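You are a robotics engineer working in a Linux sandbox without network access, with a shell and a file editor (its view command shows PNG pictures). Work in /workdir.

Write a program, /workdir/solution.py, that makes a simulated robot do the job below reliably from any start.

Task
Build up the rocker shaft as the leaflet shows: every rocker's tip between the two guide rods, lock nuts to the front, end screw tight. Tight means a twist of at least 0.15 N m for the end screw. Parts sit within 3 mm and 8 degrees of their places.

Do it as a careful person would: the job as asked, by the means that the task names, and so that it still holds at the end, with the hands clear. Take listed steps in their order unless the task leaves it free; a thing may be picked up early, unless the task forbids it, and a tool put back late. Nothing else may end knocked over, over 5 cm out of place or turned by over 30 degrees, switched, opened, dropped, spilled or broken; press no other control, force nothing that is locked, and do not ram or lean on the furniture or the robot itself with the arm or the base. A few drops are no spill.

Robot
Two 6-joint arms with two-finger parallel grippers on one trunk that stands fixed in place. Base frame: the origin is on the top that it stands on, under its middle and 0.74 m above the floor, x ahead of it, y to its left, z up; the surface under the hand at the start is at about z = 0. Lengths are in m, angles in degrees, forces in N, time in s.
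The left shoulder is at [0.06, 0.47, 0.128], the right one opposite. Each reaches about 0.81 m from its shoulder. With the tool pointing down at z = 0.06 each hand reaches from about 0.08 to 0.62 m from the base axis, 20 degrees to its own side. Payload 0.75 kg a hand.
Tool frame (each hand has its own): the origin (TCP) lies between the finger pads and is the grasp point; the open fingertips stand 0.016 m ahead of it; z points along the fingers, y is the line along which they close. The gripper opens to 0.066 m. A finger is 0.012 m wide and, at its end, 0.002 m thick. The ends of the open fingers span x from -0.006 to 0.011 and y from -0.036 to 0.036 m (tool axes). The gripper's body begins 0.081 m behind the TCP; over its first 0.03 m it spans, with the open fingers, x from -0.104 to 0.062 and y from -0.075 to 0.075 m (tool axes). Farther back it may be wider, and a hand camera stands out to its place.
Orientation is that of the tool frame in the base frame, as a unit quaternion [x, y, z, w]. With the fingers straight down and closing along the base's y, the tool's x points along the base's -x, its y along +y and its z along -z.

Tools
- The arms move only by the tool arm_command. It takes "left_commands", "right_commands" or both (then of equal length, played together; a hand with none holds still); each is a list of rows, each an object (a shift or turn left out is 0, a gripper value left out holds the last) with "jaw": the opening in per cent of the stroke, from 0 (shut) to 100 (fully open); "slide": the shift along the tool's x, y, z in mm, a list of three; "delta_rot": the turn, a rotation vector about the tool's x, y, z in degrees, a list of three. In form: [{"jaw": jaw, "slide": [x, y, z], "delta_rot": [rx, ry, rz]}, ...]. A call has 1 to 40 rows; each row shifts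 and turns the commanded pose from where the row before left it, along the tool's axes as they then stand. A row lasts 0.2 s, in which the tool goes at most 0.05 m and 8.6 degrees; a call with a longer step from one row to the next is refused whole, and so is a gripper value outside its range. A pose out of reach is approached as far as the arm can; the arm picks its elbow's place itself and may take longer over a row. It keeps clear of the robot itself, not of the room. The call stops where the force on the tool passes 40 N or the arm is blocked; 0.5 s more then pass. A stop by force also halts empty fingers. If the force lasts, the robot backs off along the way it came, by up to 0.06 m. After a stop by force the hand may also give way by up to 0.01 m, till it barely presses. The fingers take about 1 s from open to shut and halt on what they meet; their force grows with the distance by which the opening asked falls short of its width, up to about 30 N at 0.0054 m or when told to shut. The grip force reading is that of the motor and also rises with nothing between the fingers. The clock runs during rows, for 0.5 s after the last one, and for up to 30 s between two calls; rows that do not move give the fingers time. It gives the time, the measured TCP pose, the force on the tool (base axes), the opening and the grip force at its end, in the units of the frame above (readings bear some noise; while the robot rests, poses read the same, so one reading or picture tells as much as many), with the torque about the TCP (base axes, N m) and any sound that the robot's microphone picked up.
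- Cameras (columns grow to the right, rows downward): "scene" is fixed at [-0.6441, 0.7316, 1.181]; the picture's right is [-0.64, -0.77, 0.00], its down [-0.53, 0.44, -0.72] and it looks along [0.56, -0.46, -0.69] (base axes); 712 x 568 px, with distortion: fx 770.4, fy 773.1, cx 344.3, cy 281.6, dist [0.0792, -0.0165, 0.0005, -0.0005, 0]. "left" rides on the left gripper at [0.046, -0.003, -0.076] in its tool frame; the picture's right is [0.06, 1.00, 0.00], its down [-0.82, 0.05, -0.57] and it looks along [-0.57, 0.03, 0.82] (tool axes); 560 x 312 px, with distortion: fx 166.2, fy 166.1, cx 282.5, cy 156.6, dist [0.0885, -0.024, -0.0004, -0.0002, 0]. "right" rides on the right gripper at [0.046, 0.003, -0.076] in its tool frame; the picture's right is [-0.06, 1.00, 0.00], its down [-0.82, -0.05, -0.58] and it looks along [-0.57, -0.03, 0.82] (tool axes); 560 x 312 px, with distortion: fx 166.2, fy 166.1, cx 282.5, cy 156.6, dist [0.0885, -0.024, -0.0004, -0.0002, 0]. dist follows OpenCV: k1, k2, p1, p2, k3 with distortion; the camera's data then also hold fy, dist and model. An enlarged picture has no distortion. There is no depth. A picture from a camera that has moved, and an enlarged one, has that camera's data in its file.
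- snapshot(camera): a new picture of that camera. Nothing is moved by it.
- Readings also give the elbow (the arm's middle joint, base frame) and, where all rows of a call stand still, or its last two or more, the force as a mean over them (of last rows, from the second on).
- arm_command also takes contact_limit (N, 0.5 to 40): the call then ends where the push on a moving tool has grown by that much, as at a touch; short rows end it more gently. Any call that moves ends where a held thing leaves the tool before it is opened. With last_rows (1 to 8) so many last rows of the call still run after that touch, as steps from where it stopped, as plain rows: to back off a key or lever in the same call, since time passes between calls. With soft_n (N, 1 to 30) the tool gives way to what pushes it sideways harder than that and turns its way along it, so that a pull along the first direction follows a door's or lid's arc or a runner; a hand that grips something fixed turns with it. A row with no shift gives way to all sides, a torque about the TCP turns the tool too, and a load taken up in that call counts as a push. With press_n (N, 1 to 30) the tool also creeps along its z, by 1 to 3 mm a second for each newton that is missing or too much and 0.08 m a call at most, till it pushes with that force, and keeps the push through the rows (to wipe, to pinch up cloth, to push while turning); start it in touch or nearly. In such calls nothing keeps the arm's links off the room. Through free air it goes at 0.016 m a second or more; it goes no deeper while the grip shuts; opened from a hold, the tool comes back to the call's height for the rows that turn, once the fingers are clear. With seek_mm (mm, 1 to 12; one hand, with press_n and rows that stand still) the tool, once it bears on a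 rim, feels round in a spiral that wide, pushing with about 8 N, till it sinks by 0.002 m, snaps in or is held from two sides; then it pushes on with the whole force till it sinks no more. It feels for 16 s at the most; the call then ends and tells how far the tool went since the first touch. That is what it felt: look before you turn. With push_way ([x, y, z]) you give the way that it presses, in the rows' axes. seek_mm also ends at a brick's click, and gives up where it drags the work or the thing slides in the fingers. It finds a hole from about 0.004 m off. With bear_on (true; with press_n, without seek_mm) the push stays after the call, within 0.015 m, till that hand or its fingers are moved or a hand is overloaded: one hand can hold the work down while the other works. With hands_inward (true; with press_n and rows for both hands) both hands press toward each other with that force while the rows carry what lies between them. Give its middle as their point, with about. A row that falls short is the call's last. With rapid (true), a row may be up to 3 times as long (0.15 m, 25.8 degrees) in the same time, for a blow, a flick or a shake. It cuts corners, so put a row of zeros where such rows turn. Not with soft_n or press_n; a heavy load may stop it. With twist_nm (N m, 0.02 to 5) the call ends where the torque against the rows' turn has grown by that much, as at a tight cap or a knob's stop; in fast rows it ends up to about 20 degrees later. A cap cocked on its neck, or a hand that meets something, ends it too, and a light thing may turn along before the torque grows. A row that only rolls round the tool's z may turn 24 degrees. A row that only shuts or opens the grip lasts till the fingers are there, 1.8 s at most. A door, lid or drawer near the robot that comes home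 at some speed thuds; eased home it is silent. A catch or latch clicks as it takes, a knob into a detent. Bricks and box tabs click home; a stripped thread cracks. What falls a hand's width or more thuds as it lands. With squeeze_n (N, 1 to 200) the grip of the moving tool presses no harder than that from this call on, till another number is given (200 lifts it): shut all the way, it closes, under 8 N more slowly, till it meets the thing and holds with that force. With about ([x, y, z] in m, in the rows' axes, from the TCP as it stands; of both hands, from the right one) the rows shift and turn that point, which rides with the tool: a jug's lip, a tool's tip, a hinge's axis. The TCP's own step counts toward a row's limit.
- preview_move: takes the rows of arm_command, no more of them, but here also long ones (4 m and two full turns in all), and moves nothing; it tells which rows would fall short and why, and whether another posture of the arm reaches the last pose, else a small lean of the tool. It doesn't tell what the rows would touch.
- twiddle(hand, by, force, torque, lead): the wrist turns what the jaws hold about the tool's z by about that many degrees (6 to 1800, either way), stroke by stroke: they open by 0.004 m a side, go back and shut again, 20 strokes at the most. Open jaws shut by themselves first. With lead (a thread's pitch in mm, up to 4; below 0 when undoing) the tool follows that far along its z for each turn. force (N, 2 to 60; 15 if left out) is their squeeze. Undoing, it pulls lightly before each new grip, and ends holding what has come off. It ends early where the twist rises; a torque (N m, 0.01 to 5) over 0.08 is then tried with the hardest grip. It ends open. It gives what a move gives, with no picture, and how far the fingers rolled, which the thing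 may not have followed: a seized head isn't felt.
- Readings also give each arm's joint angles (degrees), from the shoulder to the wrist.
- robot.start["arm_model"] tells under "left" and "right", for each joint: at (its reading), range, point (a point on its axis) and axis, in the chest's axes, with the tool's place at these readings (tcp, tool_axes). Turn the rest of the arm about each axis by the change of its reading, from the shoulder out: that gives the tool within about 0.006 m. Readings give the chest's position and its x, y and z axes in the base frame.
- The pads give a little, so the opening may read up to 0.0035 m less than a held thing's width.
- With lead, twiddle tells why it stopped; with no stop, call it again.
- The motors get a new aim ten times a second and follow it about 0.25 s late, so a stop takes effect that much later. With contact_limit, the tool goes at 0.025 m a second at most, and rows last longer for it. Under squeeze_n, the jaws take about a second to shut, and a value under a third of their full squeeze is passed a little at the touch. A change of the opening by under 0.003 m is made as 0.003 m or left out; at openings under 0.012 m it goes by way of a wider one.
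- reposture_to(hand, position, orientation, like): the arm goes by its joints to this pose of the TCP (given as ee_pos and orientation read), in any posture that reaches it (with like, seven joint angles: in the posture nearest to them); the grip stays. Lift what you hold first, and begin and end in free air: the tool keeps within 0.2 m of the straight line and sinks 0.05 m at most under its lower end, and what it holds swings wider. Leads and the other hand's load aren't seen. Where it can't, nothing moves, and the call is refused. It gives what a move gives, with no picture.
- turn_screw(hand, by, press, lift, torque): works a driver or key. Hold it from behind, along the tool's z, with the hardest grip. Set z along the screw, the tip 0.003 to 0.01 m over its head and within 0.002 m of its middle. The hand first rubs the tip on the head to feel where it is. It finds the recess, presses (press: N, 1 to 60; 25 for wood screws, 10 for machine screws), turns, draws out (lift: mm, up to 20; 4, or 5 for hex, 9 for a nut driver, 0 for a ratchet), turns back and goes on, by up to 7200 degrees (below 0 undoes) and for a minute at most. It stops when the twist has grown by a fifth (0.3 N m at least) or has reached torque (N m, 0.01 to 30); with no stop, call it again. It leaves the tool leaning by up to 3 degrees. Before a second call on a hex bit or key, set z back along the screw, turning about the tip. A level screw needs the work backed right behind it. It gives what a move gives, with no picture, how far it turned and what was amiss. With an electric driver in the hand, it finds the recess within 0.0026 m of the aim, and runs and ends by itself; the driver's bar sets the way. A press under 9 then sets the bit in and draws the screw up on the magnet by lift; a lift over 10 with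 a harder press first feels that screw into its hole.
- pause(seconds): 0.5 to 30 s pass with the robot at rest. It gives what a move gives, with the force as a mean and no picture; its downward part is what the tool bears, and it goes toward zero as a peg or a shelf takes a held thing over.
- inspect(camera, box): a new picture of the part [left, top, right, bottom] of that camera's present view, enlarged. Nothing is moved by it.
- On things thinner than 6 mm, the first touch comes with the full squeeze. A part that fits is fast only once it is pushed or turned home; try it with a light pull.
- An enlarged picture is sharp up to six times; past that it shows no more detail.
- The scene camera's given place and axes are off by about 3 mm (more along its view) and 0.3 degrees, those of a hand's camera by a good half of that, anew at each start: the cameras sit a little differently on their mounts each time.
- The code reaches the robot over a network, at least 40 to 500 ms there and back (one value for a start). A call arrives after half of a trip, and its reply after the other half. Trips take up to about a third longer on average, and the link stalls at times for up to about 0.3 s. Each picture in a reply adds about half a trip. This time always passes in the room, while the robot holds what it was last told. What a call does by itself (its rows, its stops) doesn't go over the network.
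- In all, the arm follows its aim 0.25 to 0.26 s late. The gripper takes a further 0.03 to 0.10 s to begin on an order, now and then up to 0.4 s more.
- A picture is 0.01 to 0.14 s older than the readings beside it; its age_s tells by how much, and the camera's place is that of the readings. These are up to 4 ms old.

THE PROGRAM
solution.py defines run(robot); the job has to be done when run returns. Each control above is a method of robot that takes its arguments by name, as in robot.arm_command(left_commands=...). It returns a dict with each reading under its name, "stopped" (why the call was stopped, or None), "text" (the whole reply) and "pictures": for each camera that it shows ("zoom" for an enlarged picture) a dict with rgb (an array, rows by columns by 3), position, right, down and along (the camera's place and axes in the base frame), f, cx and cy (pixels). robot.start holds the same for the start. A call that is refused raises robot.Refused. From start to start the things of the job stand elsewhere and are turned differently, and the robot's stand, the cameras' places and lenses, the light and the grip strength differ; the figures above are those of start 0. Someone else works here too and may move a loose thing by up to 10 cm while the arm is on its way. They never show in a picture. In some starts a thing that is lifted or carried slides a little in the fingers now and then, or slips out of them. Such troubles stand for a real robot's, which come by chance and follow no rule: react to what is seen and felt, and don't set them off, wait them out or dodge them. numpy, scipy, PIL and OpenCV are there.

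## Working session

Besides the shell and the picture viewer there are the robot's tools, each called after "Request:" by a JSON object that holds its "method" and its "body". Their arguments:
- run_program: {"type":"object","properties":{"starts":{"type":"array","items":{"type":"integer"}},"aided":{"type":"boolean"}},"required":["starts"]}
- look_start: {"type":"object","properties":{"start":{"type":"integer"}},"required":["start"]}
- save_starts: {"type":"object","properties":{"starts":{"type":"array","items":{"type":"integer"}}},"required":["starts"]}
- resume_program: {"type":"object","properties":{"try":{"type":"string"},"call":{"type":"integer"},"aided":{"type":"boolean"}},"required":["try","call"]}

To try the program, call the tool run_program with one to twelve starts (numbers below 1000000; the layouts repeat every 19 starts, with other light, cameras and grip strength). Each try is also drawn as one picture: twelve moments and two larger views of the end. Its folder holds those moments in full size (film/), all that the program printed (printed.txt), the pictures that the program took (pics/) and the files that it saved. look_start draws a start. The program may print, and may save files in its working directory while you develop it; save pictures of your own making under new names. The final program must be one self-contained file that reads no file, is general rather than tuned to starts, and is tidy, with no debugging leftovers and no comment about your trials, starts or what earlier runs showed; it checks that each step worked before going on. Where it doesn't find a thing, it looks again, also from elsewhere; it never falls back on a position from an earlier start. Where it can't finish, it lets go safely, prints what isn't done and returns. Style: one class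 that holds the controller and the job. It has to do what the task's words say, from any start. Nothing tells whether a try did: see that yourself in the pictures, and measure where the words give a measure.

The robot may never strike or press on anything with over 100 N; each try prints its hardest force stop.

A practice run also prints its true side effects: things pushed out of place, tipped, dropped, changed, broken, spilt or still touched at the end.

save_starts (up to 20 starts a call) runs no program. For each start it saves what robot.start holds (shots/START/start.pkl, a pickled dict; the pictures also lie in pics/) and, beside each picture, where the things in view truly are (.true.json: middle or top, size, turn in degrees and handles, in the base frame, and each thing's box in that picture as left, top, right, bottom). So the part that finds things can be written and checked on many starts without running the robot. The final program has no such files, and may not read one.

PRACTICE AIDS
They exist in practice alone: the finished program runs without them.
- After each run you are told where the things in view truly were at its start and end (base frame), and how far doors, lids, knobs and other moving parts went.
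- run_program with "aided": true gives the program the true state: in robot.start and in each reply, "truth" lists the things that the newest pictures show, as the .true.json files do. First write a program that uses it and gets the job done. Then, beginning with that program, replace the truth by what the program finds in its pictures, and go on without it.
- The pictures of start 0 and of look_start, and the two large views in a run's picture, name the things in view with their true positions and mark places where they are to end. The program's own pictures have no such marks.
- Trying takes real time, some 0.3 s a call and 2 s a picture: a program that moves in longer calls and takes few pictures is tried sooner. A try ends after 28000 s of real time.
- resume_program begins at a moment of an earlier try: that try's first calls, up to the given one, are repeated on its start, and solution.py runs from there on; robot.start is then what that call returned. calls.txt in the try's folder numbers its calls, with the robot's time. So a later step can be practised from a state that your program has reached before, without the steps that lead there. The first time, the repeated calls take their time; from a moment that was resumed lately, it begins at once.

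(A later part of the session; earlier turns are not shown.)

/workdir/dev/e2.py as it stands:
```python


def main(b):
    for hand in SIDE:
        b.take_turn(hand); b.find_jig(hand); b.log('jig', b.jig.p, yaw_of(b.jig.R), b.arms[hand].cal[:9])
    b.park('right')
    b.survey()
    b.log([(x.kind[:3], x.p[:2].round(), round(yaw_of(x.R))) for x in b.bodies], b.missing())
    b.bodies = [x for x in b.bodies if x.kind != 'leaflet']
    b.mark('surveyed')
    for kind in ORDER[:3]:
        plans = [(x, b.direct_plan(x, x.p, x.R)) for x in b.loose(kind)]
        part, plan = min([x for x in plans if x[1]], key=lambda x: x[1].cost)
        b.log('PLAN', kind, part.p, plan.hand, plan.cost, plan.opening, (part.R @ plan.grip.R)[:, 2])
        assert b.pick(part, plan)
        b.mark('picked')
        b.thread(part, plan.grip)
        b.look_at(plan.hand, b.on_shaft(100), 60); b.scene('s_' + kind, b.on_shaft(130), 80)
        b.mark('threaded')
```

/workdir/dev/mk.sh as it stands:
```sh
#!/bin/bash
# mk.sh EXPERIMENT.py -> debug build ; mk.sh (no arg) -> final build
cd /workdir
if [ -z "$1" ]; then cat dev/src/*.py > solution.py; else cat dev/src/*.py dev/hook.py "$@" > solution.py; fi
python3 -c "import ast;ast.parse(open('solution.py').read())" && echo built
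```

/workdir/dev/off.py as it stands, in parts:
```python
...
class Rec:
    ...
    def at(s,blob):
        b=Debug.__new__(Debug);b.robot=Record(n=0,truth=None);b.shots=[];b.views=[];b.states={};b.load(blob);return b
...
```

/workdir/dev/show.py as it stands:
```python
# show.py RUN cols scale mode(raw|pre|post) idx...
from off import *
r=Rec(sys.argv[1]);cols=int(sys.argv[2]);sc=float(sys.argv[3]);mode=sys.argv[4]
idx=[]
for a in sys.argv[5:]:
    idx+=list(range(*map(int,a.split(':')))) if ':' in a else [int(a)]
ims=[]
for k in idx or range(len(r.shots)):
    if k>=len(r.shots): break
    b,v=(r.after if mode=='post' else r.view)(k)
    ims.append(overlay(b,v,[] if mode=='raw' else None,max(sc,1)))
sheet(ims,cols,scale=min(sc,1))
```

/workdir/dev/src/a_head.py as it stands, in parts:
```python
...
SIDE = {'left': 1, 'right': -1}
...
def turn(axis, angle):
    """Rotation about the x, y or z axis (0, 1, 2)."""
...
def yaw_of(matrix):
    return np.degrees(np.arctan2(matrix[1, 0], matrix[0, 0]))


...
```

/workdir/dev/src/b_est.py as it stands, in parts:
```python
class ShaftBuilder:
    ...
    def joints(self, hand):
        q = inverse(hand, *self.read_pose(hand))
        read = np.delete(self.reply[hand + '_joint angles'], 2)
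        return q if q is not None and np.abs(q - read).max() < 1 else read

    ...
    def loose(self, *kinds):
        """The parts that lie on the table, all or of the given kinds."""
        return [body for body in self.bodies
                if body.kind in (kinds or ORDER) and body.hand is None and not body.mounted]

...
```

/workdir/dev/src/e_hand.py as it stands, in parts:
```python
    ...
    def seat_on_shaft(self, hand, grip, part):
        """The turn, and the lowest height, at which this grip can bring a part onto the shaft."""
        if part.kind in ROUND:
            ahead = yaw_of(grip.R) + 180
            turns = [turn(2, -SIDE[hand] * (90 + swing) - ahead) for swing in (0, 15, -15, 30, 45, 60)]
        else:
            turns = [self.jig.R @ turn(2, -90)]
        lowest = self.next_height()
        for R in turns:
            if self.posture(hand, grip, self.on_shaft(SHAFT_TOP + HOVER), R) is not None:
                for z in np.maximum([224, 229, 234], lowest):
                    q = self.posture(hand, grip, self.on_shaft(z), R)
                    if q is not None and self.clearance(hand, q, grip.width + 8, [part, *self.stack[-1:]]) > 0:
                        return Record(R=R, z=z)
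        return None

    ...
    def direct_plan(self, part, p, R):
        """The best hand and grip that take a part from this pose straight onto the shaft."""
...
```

```bash
cd /workdir/dev; python3 - <<'EOF'
f='src/e_hand.py';s=open(f).read()
s=s.replace("""            ahead = yaw_of(grip.R) + 180
            turns = [turn(2, -SIDE[hand] * (90 + swing) - ahead) for""","""            turns = [turn(2, -SIDE[hand] * (90 + swing) - yaw_of(grip.R)) for""")
open(f,'w').write(s)
EOF
cat > t6.py <<'EOF'
from off import *
r=Rec('012');b=r.at(r.states[40])
b.bodies = [x for x in b.bodies if x.kind != 'leaflet']
for x in b.loose():
    t=time.time();p=b.direct_plan(x,x.p,x.R)
    print(x.kind,x.p,p and (p.hand,round(p.cost,1),p.opening,(x.R@p.grip.R)[:,2],b.seat_on_shaft(p.hand,p.grip,x).z),round(time.time()-t,2))
EOF
python3 t6.py; cd ..; dev/mk.sh dev/e2.py
```

```text
intake [271.17 148.86  -0.  ] ('left', np.float64(2.6), np.float64(50.5), array([ 0.13, -0.48, -0.87]), np.float64(224.0)) 0.07
exhaust [126.56 128.36   0.  ] ('right', np.float64(6.4), np.float64(50.5), array([-0.27,  0.52, -0.81]), np.float64(224.0)) 0.04
exhaust [338.99 255.21   0.  ] ('left', np.float64(2.0), np.float64(50.5), array([ 0.03, -0.5 , -0.87]), np.float64(224.0)) 0.04
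intake [206.23 156.76  -0.  ] ('left', np.float64(2.5), np.float64(50.5), array([-0.02, -0.41, -0.91]), np.float64(224.0)) 0.06
exhaust [215.46 270.6    0.  ] ('left', np.float64(2.5), np.float64(50.5), array([ 0.07, -0.4 , -0.91]), np.float64(224.0)) 0.07
collar [102.9  -37.12  -0.  ] ('right', np.float64(1.7), np.float64(48.0), array([-0.39,  0.13, -0.91]), np.float64(224.0)) 0.07
sleeve [  93.99 -125.21    0.  ] ('right', np.float64(0.7), np.float64(46.0), array([-0.49, -0.1 , -0.87]), np.float64(224.0)) 0.03
intake [346.67  92.14   0.  ] ('left', np.float64(2.4), np.float64(50.5), array([ 0.1 , -0.49, -0.87]), np.float64(224.0)) 0.04
pedestal [ 262.17 -188.38   -0.  ] None 0.11
pedestal [ 142.03 -201.56   -0.  ] ('right', np.float64(4.9), np.float64(62.5), array([ 0.2 ,  0.46, -0.87]), np.float64(234.0)) 0.08
sleeve [ 172.78 -275.72   -0.  ] ('right', np.float64(0.0), np.float64(46.0), array([-0.26, -0.42, -0.87]), np.float64(224.0)) 0.02
pedestal [ 430.62 -161.77    0.  ] ('right', np.float64(2.3), np.float64(62.5), array([ 0.13,  0.48, -0.87]), np.float64(234.0)) 0.05
collar [373.12 -89.56   0.  ] ('right', np.float64(0.4), np.float64(48.0), array([-0.22, -0.34, -0.91]), np.float64(224.0)) 0.02
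cap [ 420.37 -230.69   -0.  ] ('right', np.float64(0.0), np.float64(48.0), array([-0.38, -0.33, -0.87]), np.float64(224.0)) 0.02
built
```

Request:
{"method": "run_program", "body": {"starts": [7], "aided": true}}

```text
start 7: the program ran to its end; ended at 208 s after 123 calls; force stops 0; side effects: none; picture: runs/013_start7/film.png
truly, at the start (base frame, m): thrust collar middle [0.097, -0.033, 0.005], turned -120.0 degrees; exhaust rocker middle [0.124, 0.127, 0.008], turned -63.0 degrees; shaft pedestal middle [0.143, -0.201, 0.01], turned -114.0 degrees; intake rocker middle [0.2, 0.155, 0.008], turned -93.0 degrees; spacer sleeve middle [0.088, -0.121, 0.01], turned -106.0 degrees; intake rocker middle [0.267, 0.147, 0.008], turned -75.0 degrees; shaft pedestal middle [0.264, -0.183, 0.01], turned -77.0 degrees; exhaust rocker middle [0.211, 0.269, 0.008], turned -80.0 degrees; spacer sleeve middle [0.167, -0.272, 0.01], turned -98.0 degrees; exhaust rocker middle [0.334, 0.253, 0.008], turned -87.0 degrees; shaft pedestal middle [0.431, -0.16, 0.01], turned -104.0 degrees; intake rocker middle [0.342, 0.09, 0.008], turned -79.0 degrees; thrust collar middle [0.368, -0.086, 0.005], turned -73.0 degrees; shaft end cap middle [0.415, -0.227, 0.006], turned -56.0 degrees; end screw middle [0.257, -0.327, 0.031], turned -95.0 degrees; hex key middle [0.327, -0.332, 0.048], turned -95.0 degrees
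truly, at the end (base frame, m): thrust collar middle [0.097, -0.033, 0.005], turned -120.0 degrees; exhaust rocker middle [0.124, 0.127, 0.008], turned -63.0 degrees; shaft pedestal middle [0.143, -0.201, 0.01], turned -114.0 degrees; intake rocker middle [0.2, 0.155, 0.008], turned -93.0 degrees; spacer sleeve middle [0.088, -0.121, 0.01], turned -106.0 degrees; intake rocker middle [0.267, 0.147, 0.008], turned -75.0 degrees; shaft pedestal middle [0.264, -0.183, 0.01], turned -77.0 degrees; exhaust rocker middle [0.211, 0.269, 0.008], turned -80.0 degrees; spacer sleeve middle [0.167, -0.272, 0.01], turned -98.0 degrees; exhaust rocker middle [0.249, -0.001, 0.054], turned -88.0 degrees; shaft pedestal middle [0.257, 0.005, 0.072], turned -92.0 degrees; intake rocker middle [0.342, 0.09, 0.008], turned -79.0 degrees; thrust collar middle [0.25, 0.004, 0.041], turned 149.0 degrees; shaft end cap middle [0.415, -0.227, 0.006], turned -56.0 degrees; end screw middle [0.257, -0.327, 0.031], turned -95.0 degrees; leaflet middle [0.532, 0.383, 0.133], turned -91.0 degrees
25.8
[114 t=194 v50]  track pedestal ok p [248.34   2.21 259.75] axis [0.13 0.12] yaw -89.8 agree 0.85 inhand [-3.52 -8.47 24.62] jig [248.8    1.75]
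[116 t=197 v50]  settle [ 0.46 -0.45  2.85  0.13 -0.11  0.  ] -> [ 0.25 -0.12 -0.49 -0.03  0.24 -0.07] 2 moves
[117 t=197 v51]  track pedestal ok p [248.4    1.81 263.  ] axis [-0.2  -0.02] yaw -89.7 agree 0.82 inhand [-3.5  -8.47 24.58] jig [248.79   1.76]
[118 t=200 v51]  slide True [257.26  -7.51 274.65] err [ 0.73  0.18 -2.63 -0.42  0.07  0.19] F=[6.0, 13.3, 6.4] T=[-0.21, 0.09, -0.04] w=42.0 g=25.8
[119 t=202 v51]  slide True [257.26  -7.51 257.05] err [ 1.34 -0.01 -4.68 -0.73  0.09  0.26] F=[2.4, 6.5, 3.9] T=[-0.16, 0.06, -0.06] w=42.0 g=26.1
   [120 arm_command]  heard: thud
[120 t=204 v51]  jaws 50.5 F=[2.2, 3.3, 2.1] T=[-0.09, 0.16, 0.06] w=50.2 g=0.1
[121 t=207 v51]  slide True [256.16  -7.73 304.87] err [-1.23  1.43 -4.07 -0.67  0.02  0.4 ] F=[-6.6, -12.0, -8.3] T=[0.15, -0.04, 0.07] w=50.2 g=0.1
[123 t=207 v52] MARK threaded
```

```bash
cd /workdir; grep -v '^$' runs/013_start7/printed.txt | tail -n +5 | cut -c1-200; python3 dev/show.py 013 3 0.75 post 28:52
```

```text
[40 t=65 v28] PLAN collar [373.42 -89.84   0.  ] right 0.37075833668776736 48.0 [-0.3  -0.28 -0.91]
[41 t=70 v28]  jaws 48.0 F=[4.8, 1.7, 4.9] T=[-0.04, -0.12, -0.06] w=48.1 g=0.0
[44 t=76 v30]  track collar ok p [372.79 -89.63  -0.  ] axis [-0. -0.] yaw -0.9 agree 1.00   jig [248.84   1.55]
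[45 t=79 v30]  slide True [378.46 -84.14  31.83] err [ 6.97 10.05 11.81  2.17 -1.4  -0.02] F=[-3.3, -3.8, -4.1] T=[-0.14, 0.02, -0.08] w=48.1 g=0.1
[46 t=79 v31]  track collar ok p [372.61 -89.86   0.  ] axis [-0.  0.] yaw -1.4 agree 1.00   jig [248.71   1.41]
[48 t=82 v31]  settle [ 6.44  8.77 12.13  2.11 -1.44 -0.52] -> [ 0.19  0.22 -1.02 -0.02  0.36 -0.15] 2 moves
[49 t=84 v31]  slide True [378.33 -84.43  20.83] err [-1.61 -0.97 -4.12 -0.44  0.6   0.16] F=[2.5, 2.4, 3.7] T=[-0.18, 0.03, -0.01] w=48.1 g=0.0
[50 t=85 v31]  settle [-1.61 -0.97 -5.12 -0.44  0.6   0.16] -> [ 0.42  0.25  0.51 -0.15 -0.06  0.12] 1 moves
[51 t=87 v31]  jaws 0 F=[-9.8, -11.5, 2.0] T=[0.22, -0.05, -0.02] w=26.9 g=25.8
[52 t=89 v31]  slide True [377.22 -85.86  58.54] err [ 0.28 -0.79  3.99  0.32 -0.29 -0.06] F=[-2.5, -2.4, -6.0] T=[0.15, -0.04, 0.02] w=26.9 g=26.2
[52 t=89 v31] MARK picked
[54 t=96 v32]  track collar ok p [240.56  -2.55 279.83] axis [ 0.56 -0.07] yaw -134.1 agree 0.96 inhand [-1.69 -2.35 19.22] jig [248.56   1.45]
[55 t=98 v32]  settle [ 8.    4.    2.78 -0.08 -0.56 -0.87] -> [ 0.7  -0.09  0.08 -0.16 -0.36 -0.65] 1 moves
[56 t=98 v33]  track collar ok p [248.16   1.33 282.34] axis [ 0.43 -0.03] yaw -134.4 agree 0.91 inhand [-1.77 -2.34 19.24] jig [248.6    1.45]
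[57 t=100 v33]  slide True [250.65  -4.78 280.93] err [-1.26 -0.23  1.89  0.2   0.2   0.02] F=[8.2, 14.0, 7.0] T=[-0.11, 0.09, 0.13] w=26.9 g=25.9
[58 t=100 v34]  track collar ok p [249.59   1.72 260.57] axis [-0.2   0.27] yaw -134.9 agree 0.96 inhand [-1.84 -2.37 19.19] jig [248.56   1.49]
[61 t=105 v34]  settle [-1.04 -0.24  2.03  0.27  0.2  -0.14] -> [-0.06  0.37  0.33 -0.08  0.06  0.4 ] 3 moves
[62 t=105 v35]  track collar ok p [248.49   1.15 262.18] axis [-0.02 -0.14] yaw -135.3 agree 0.93 inhand [-1.89 -2.39 19.18] jig [248.55   1.5 ]
[63 t=107 v35]  slide True [250.64  -4.61 269.92] err [ 1.08 -0.33  0.99  0.04 -0.28  0.23] F=[7.3, 13.0, 6.5] T=[-0.18, 0.04, -0.09] w=26.9 g=25.8
[64 t=110 v35]  slide True [250.64  -4.61 242.32] err [ 0.97 -0.52  1.25  0.09 -0.6   0.34] F=[5.1, 14.4, 4.9] T=[-0.17, 0.05, -0.06] w=26.9 g=25.6
   [65 arm_command]  heard: thud
[65 t=112 v35]  jaws 36 F=[0.8, 2.1, 0.6] T=[-0.06, 0.11, 0.05] w=35.9 g=0.0
[66 t=114 v35]  slide True [250.15  -4.16 294.62] err [-0.92  1.16 -0.59  0.26 -0.13  0.3 ] F=[-6.1, -11.5, -7.6] T=[0.07, -0.01, 0.11] w=35.9 g=0.1
[68 t=114 v36] MARK threaded
[68 t=114 v36] PLAN exhaust [338.61 255.2   -0.  ] left 1.9465685742507202 50.5 [ 0.03 -0.5  -0.87]
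[70 t=122 v36]  jaws 50.5 F=[2.0, -2.8, 4.5] T=[0.12, 0.04, 0.16] w=50.0 g=0.1
[73 t=126 v38]  track exhaust ok p [338.56 255.09   0.  ] axis [-0.  0.] yaw -87.2 agree 0.99   jig [248.53   1.51]
[74 t=129 v38]  slide True [338.13 263.88  33.57] err [ 0.4  -0.    1.06 -0.41 -0.18  0.1 ] F=[0.9, -1.1, 3.0] T=[0.03, 0.11, 0.04] w=50.0 g=0.0
[75 t=129 v39]  track exhaust ok p [338.48 255.14   0.  ] axis [-0.  0.] yaw -87.2 agree 0.95   jig [248.49   1.53]
[75 t=129 v39]  settle [ 0.58  0.19  1.08 -0.4  -0.25  0.04] -> [ 0.58  0.19  1.08 -0.4  -0.25  0.04] 0 moves
[76 t=131 v39]  slide True [338.06 263.93  22.57] err [ 0.2   1.19 -0.7   0.14  0.06 -0.02] F=[0.9, -2.4, 3.9] T=[0.09, 0.05, 0.06] w=50.0 g=0.1
[77 t=132 v39]  settle [ 0.2   1.19 -1.7   0.14  0.06 -0.02] -> [ 0.21  0.33 -0.86  0.32  0.11  0.05] 1 moves
[78 t=134 v39]  jaws 0 F=[0.7, -1.2, 4.2] T=[0.08, 0.07, 0.01] w=30.7 g=26.2
[79 t=136 v39]  slide True [338.08 263.67  61.48] err [-0.72 -0.13 -1.24  0.22  0.38  0.  ] F=[0.2, 0.4, -6.5] T=[-0.07, 0.08, -0.13] w=30.7 g=25.7
[79 t=136 v39] MARK picked
[81 t=141 v40]  track exhaust ok p [252.69   4.42 281.03] axis [-0.6  0.1] yaw -89.6 agree 0.92 inhand [-4.61 -0.52 22.31] jig [248.22   1.44]
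[82 t=143 v40]  settle [-4.46 -2.98  1.58  0.11  0.61 -0.46] -> [-0.61 -0.31  0.41  0.06  0.12 -0.98] 1 moves
[83 t=143 v41]  track exhaust ok p [248.89   1.94 282.19] axis [-0.18 -0.08] yaw -89.0 agree 0.92 inhand [-4.6  -0.54 22.25] jig [248.22   1.44]
[84 t=146 v41]  slide True [247.61   8.59 284.16] err [ 0.4   0.32  3.63 -0.55 -0.21 -0.07] F=[4.8, -13.6, 5.0] T=[0.2, 0.03, 0.11] w=30.7 g=26.2
[85 t=146 v42]  track exhaust ok p [248.05   0.97 258.96] axis [ 0.15 -0.57] yaw -89.9 agree 0.95 inhand [-4.61 -0.56 22.25] jig [248.28   1.44]
[89 t=151 v42]  settle [ 0.24  0.47  3.64 -0.57 -0.14 -0.12] -> [-0.23 -0.63  0.27 -0.04  0.05  0.01] 4 moves
[90 t=151 v43]  track exhaust ok p [248.32   2.2  262.31] axis [-0.04 -0.1 ] yaw -90.0 agree 0.92 inhand [-4.59 -0.56 22.23] jig [248.28   1.43]
[91 t=154 v43]  slide True [247.68   8.61 273.14] err [-0.31 -0.15 -4.65  0.51  0.1  -0.1 ] F=[5.1, -8.5, 7.0] T=[0.17, 0.15, 0.08] w=30.7 g=25.8
[92 t=157 v43]  slide True [247.68   8.61 245.54] err [ -0.13  -0.72 -23.7    2.98   0.98  -0.21] F=[1.8, -1.0, 13.5] T=[0.0, 0.11, 0.11] w=30.7 g=25.6
   [93 arm_command]  heard: thud
[93 t=158 v43]  jaws 38.5 F=[0.5, 0.7, 3.8] T=[-0.12, 0.03, 0.01] w=38.6 g=0.0
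[94 t=160 v43]  slide True [247.    10.31 309.88] err [ 0.42 -0.49 -1.65  0.3   0.18  0.23] F=[-3.9, 10.3, -6.8] T=[-0.12, -0.06, -0.13] w=38.6 g=0.0
[96 t=160 v44] MARK threaded
[96 t=160 v44] PLAN pedestal [ 429.67 -162.09    0.  ] right 2.272441262198747 62.5 [ 0.12  0.48 -0.87]
[98 t=168 v44]  jaws 62.5 F=[-0.8, -0.3, 0.4] T=[-0.03, -0.12, 0.02] w=63.0 g=0.0
[101 t=172 v46]  track pedestal ok p [ 430.43 -161.13    0.  ] axis [0. 0.] yaw -104.3 agree 0.84   jig [248.94   1.69]
[102 t=175 v46]  slide True [ 434.77 -171.64   35.57] err [-1.45 -0.45 -1.08  0.05  0.36 -0.09] F=[2.4, 1.6, 3.2] T=[-0.09, 0.14, 0.0] w=63.0 g=0.0
[103 t=175 v47]  track pedestal ok p [ 430.32 -161.12    0.  ] axis [-0.  0.] yaw -104.3 agree 0.69   jig [248.92   1.7 ]
[104 t=177 v47]  settle [-1.4  -0.74 -0.96 -0.03  0.25 -0.01] -> [-0.57 -0.61  0.   -0.03  0.09 -0.05] 1 moves
[105 t=179 v47]  slide True [ 434.66 -171.62   24.57] err [ 1.62 -1.17  0.75 -0.2  -0.15 -0.03] F=[2.2, 0.7, 3.6] T=[-0.09, 0.06, -0.01] w=63.0 g=0.0
[106 t=180 v47]  settle [ 1.62 -1.17 -0.25 -0.2  -0.15 -0.03] -> [ 0.5   0.62  0.89  0.34 -0.04  0.32] 1 moves
[107 t=182 v47]  jaws 0 F=[-1.8, -1.1, 2.3] T=[0.04, -0.26, -0.09] w=42.0 g=25.6
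[108 t=184 v47]  slide True [ 434.6  -171.75   62.94] err [ 1.66  0.68  4.79  0.53 -0.5  -0.02] F=[0.0, -1.1, -8.7] T=[0.06, -0.08, -0.01] w=42.0 g=26.2
[108 t=184 v47] MARK picked
[110 t=190 v48]  track pedestal ok p [239.82   2.01 279.09] axis [0.63 0.67] yaw -88.4 agree 0.90 inhand [-3.52 -8.49 24.57] jig [248.85   1.76]
[111 t=192 v48]  settle [ 9.03 -0.26  3.51  0.67 -0.61 -1.41] -> [-0.    0.01  0.43  0.43 -0.47 -0.36] 1 moves
[112 t=192 v49]  track pedestal ok p [249.09   1.76 281.72] axis [0.32 0.42] yaw -89.5 agree 0.87 inhand [-3.53 -8.46 24.61] jig [248.84   1.75]
[113 t=194 v49]  slide True [257.28  -7.53 285.68] err [ 0.08 -0.28  2.78  0.2  -0.12  0.07] F=[7.9, 13.6, 5.2] T=[-0.18, 0.09, -0.07] w=42.0 g=25.8
[114 t=194 v50]  track pedestal ok p [248.34   2.21 259.75] axis [0.13 0.12] yaw -89.8 agree 0.85 inhand [-3.52 -8.47 24.62] jig [248.8    1.75]
[116 t=197 v50]  settle [ 0.46 -0.45  2.85  0.13 -0.11  0.  ] -> [ 0.25 -0.12 -0.49 -0.03  0.24 -0.07] 2 moves
[117 t=197 v51]  track pedestal ok p [248.4    1.81 263.  ] axis [-0.2  -0.02] yaw -89.7 agree 0.82 inhand [-3.5  -8.47 24.58] jig [248.79   1.76]
[118 t=200 v51]  slide True [257.26  -7.51 274.65] err [ 0.73  0.18 -2.63 -0.42  0.07  0.19] F=[6.0, 13.3, 6.4] T=[-0.21, 0.09, -0.04] w=42.0 g=25.8
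[119 t=202 v51]  slide True [257.26  -7.51 257.05] err [ 1.34 -0.01 -4.68 -0.73  0.09  0.26] F=[2.4, 6.5, 3.9] T=[-0.16, 0.06, -0.06] w=42.0 g=26.1
   [120 arm_command]  heard: thud
[120 t=204 v51]  jaws 50.5 F=[2.2, 3.3, 2.1] T=[-0.09, 0.16, 0.06] w=50.2 g=0.1
[121 t=207 v51]  slide True [256.16  -7.73 304.87] err [-1.23  1.43 -4.07 -0.67  0.02  0.4 ] F=[-6.6, -12.0, -8.3] T=[0.15, -0.04, 0.07] w=50.2 g=0.1
[123 t=207 v52] MARK threaded
```

View /workdir/v/a.png

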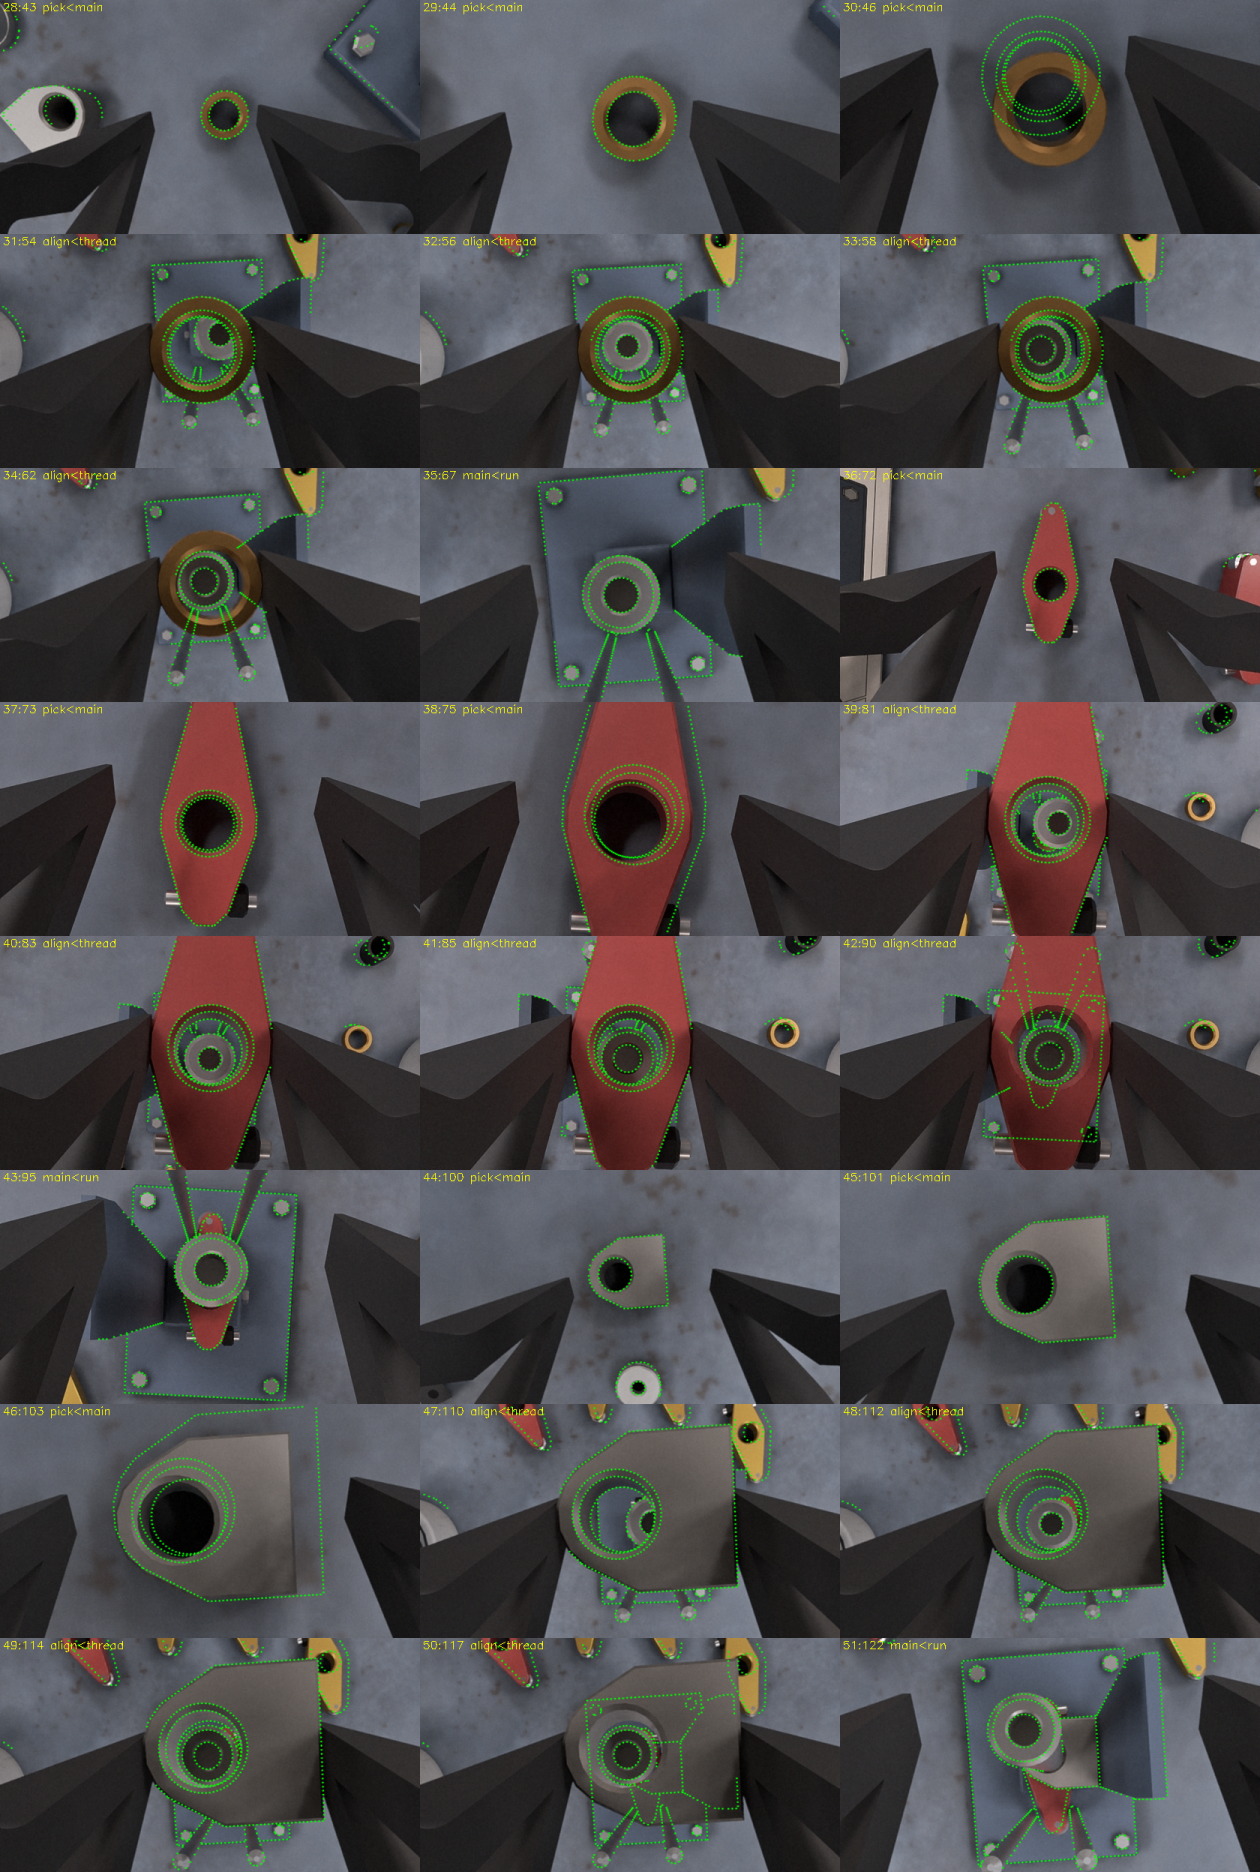

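```bash
cd /workdir/dev; cat > t7.py <<'EOF'
from off import *
r=Rec('013')
for k in (27,28,29,30,31):
    b=r.at(r.shots[k]['state']);a=b.arms['right'];q=b.joints('right')
    print(r.shots[k]['n'],'q',q,'lead',a.command-q,'lag',a.lag)
for n,name,kw,rep in r.calls[40:50]:
    if name=='arm_command': print(n,len(kw['right_commands']),rep['time_s'],rep['right_joint angles'],rep['right_ft_force'],np.sum([x.get('slide',[0,0,0]) for x in kw['right_commands']],0))
print(r.calls[41][3]['text'])
EOF
python3 t7.py
```

```text
40 q [ 12.12 -33.2  103.18  23.62 106.4  107.87] lead [-0.71 -0.03  0.26  0.51  0.3  -0.58] lag [-0.41  0.52 -0.29  0.34  0.13 -0.33]
43 q [ 47.5  63.4  21.9   3.6 122.4   4.8] lead [ 0.35 -2.35  4.68  0.36 -2.37 -0.51] lag [ 0.05 -2.9   5.23  0.53 -2.54 -0.26]
44 q [ 47.5  63.4  21.9   3.6 122.4   4.8] lead [ 0.35 -2.35  4.68  0.36 -2.37 -0.51] lag [ 0.05 -2.9   5.23  0.53 -2.54 -0.26]
46 q [ 48.49  58.67  38.33   3.23 112.67   3.93] lead [ 0.35 -2.49  0.83  0.72 -1.28 -0.46] lag [ 0.05 -1.94  0.28  0.53 -1.11 -0.24]
54 q [ 62.82  15.94  58.68  11.26  86.53 152.19] lead [-0.02 -0.59 -0.38  0.86 -0.67  0.26] lag [-0.32 -1.14  0.17  0.82 -0.5   0.01]
41 1 70.2 [12.0, -33.2, 0.0, 103.2, 23.7, 106.5, 107.8] [4.8, 1.7, 4.9] [0 0 0]
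42 24 75.9 [47.5, 63.4, 0.0, 21.9, 3.6, 122.4, 4.8] [2.6, 2.4, 4.0] [-109.81  358.07  239.99]
45 4 79.1 [48.5, 58.9, 0.0, 38.1, 3.2, 112.8, 3.9] [-3.3, -3.8, -4.1] [-1.18  8.25 19.34]
47 3 81.1 [48.6, 59.0, 0.0, 33.7, 3.4, 113.3, 4.0] [-0.4, -1.1, -5.7] [ -3.07   2.1  -20.94]
48 2 82.4 [48.5, 58.6, 0.0, 35.1, 3.4, 113.2, 4.4] [15.9, 19.0, -1.5] [ 3.44 -5.9   9.38]
49 4 84.1 [48.3, 59.0, 0.0, 35.7, 3.6, 111.7, 4.4] [2.5, 2.4, 3.7] [-9.24 -0.94 19.42]
50 2 85.4 [48.3, 59.3, 0.0, 36.5, 3.8, 111.3, 4.3] [3.3, 3.0, 3.8] [-0.26  5.2   5.34]
time_s: 75.9
left_ee_pos: [0.2178, 0.3665, 0.3281]
left_orientation: [-0.683, 0.709, -0.127, -0.12]
left_ft_force: [0.3, -2.0, 2.0]
left_torque: [-0.02, -0.03, 0.09]
left_gripper_width: 0.0659
left_gripper_force: 0.0
left_joint angles: [12.5, -34.4, 0.0, 103.6, 20.3, 105.0, 106.7]
left_elbow: [-0.0569, 0.496, 0.409]
right_ee_pos: [0.3905, -0.0935, 0.0571]
right_orientation: [-0.362, 0.901, -0.079, -0.227]
right_ft_force: [2.6, 2.4, 4.0]
right_torque: [-0.11, 0.1, -0.06]
right_gripper_width: 0.0481
right_gripper_force: 0.0
right_joint angles: [47.5, 63.4, 0.0, 21.9, 3.6, 122.4, 4.8]
right_elbow: [0.2589, -0.2519, 0.2091]
right joints allow a turn about the tool's z of: [170.0, -180.0]
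chest position: [-0.0002, -0.0001, 0.1279]
chest axes: [[1.0, 0.0, 0.0], [0.0, 1.0, 0.0], [0.0, 0.0, 1.0]]
```

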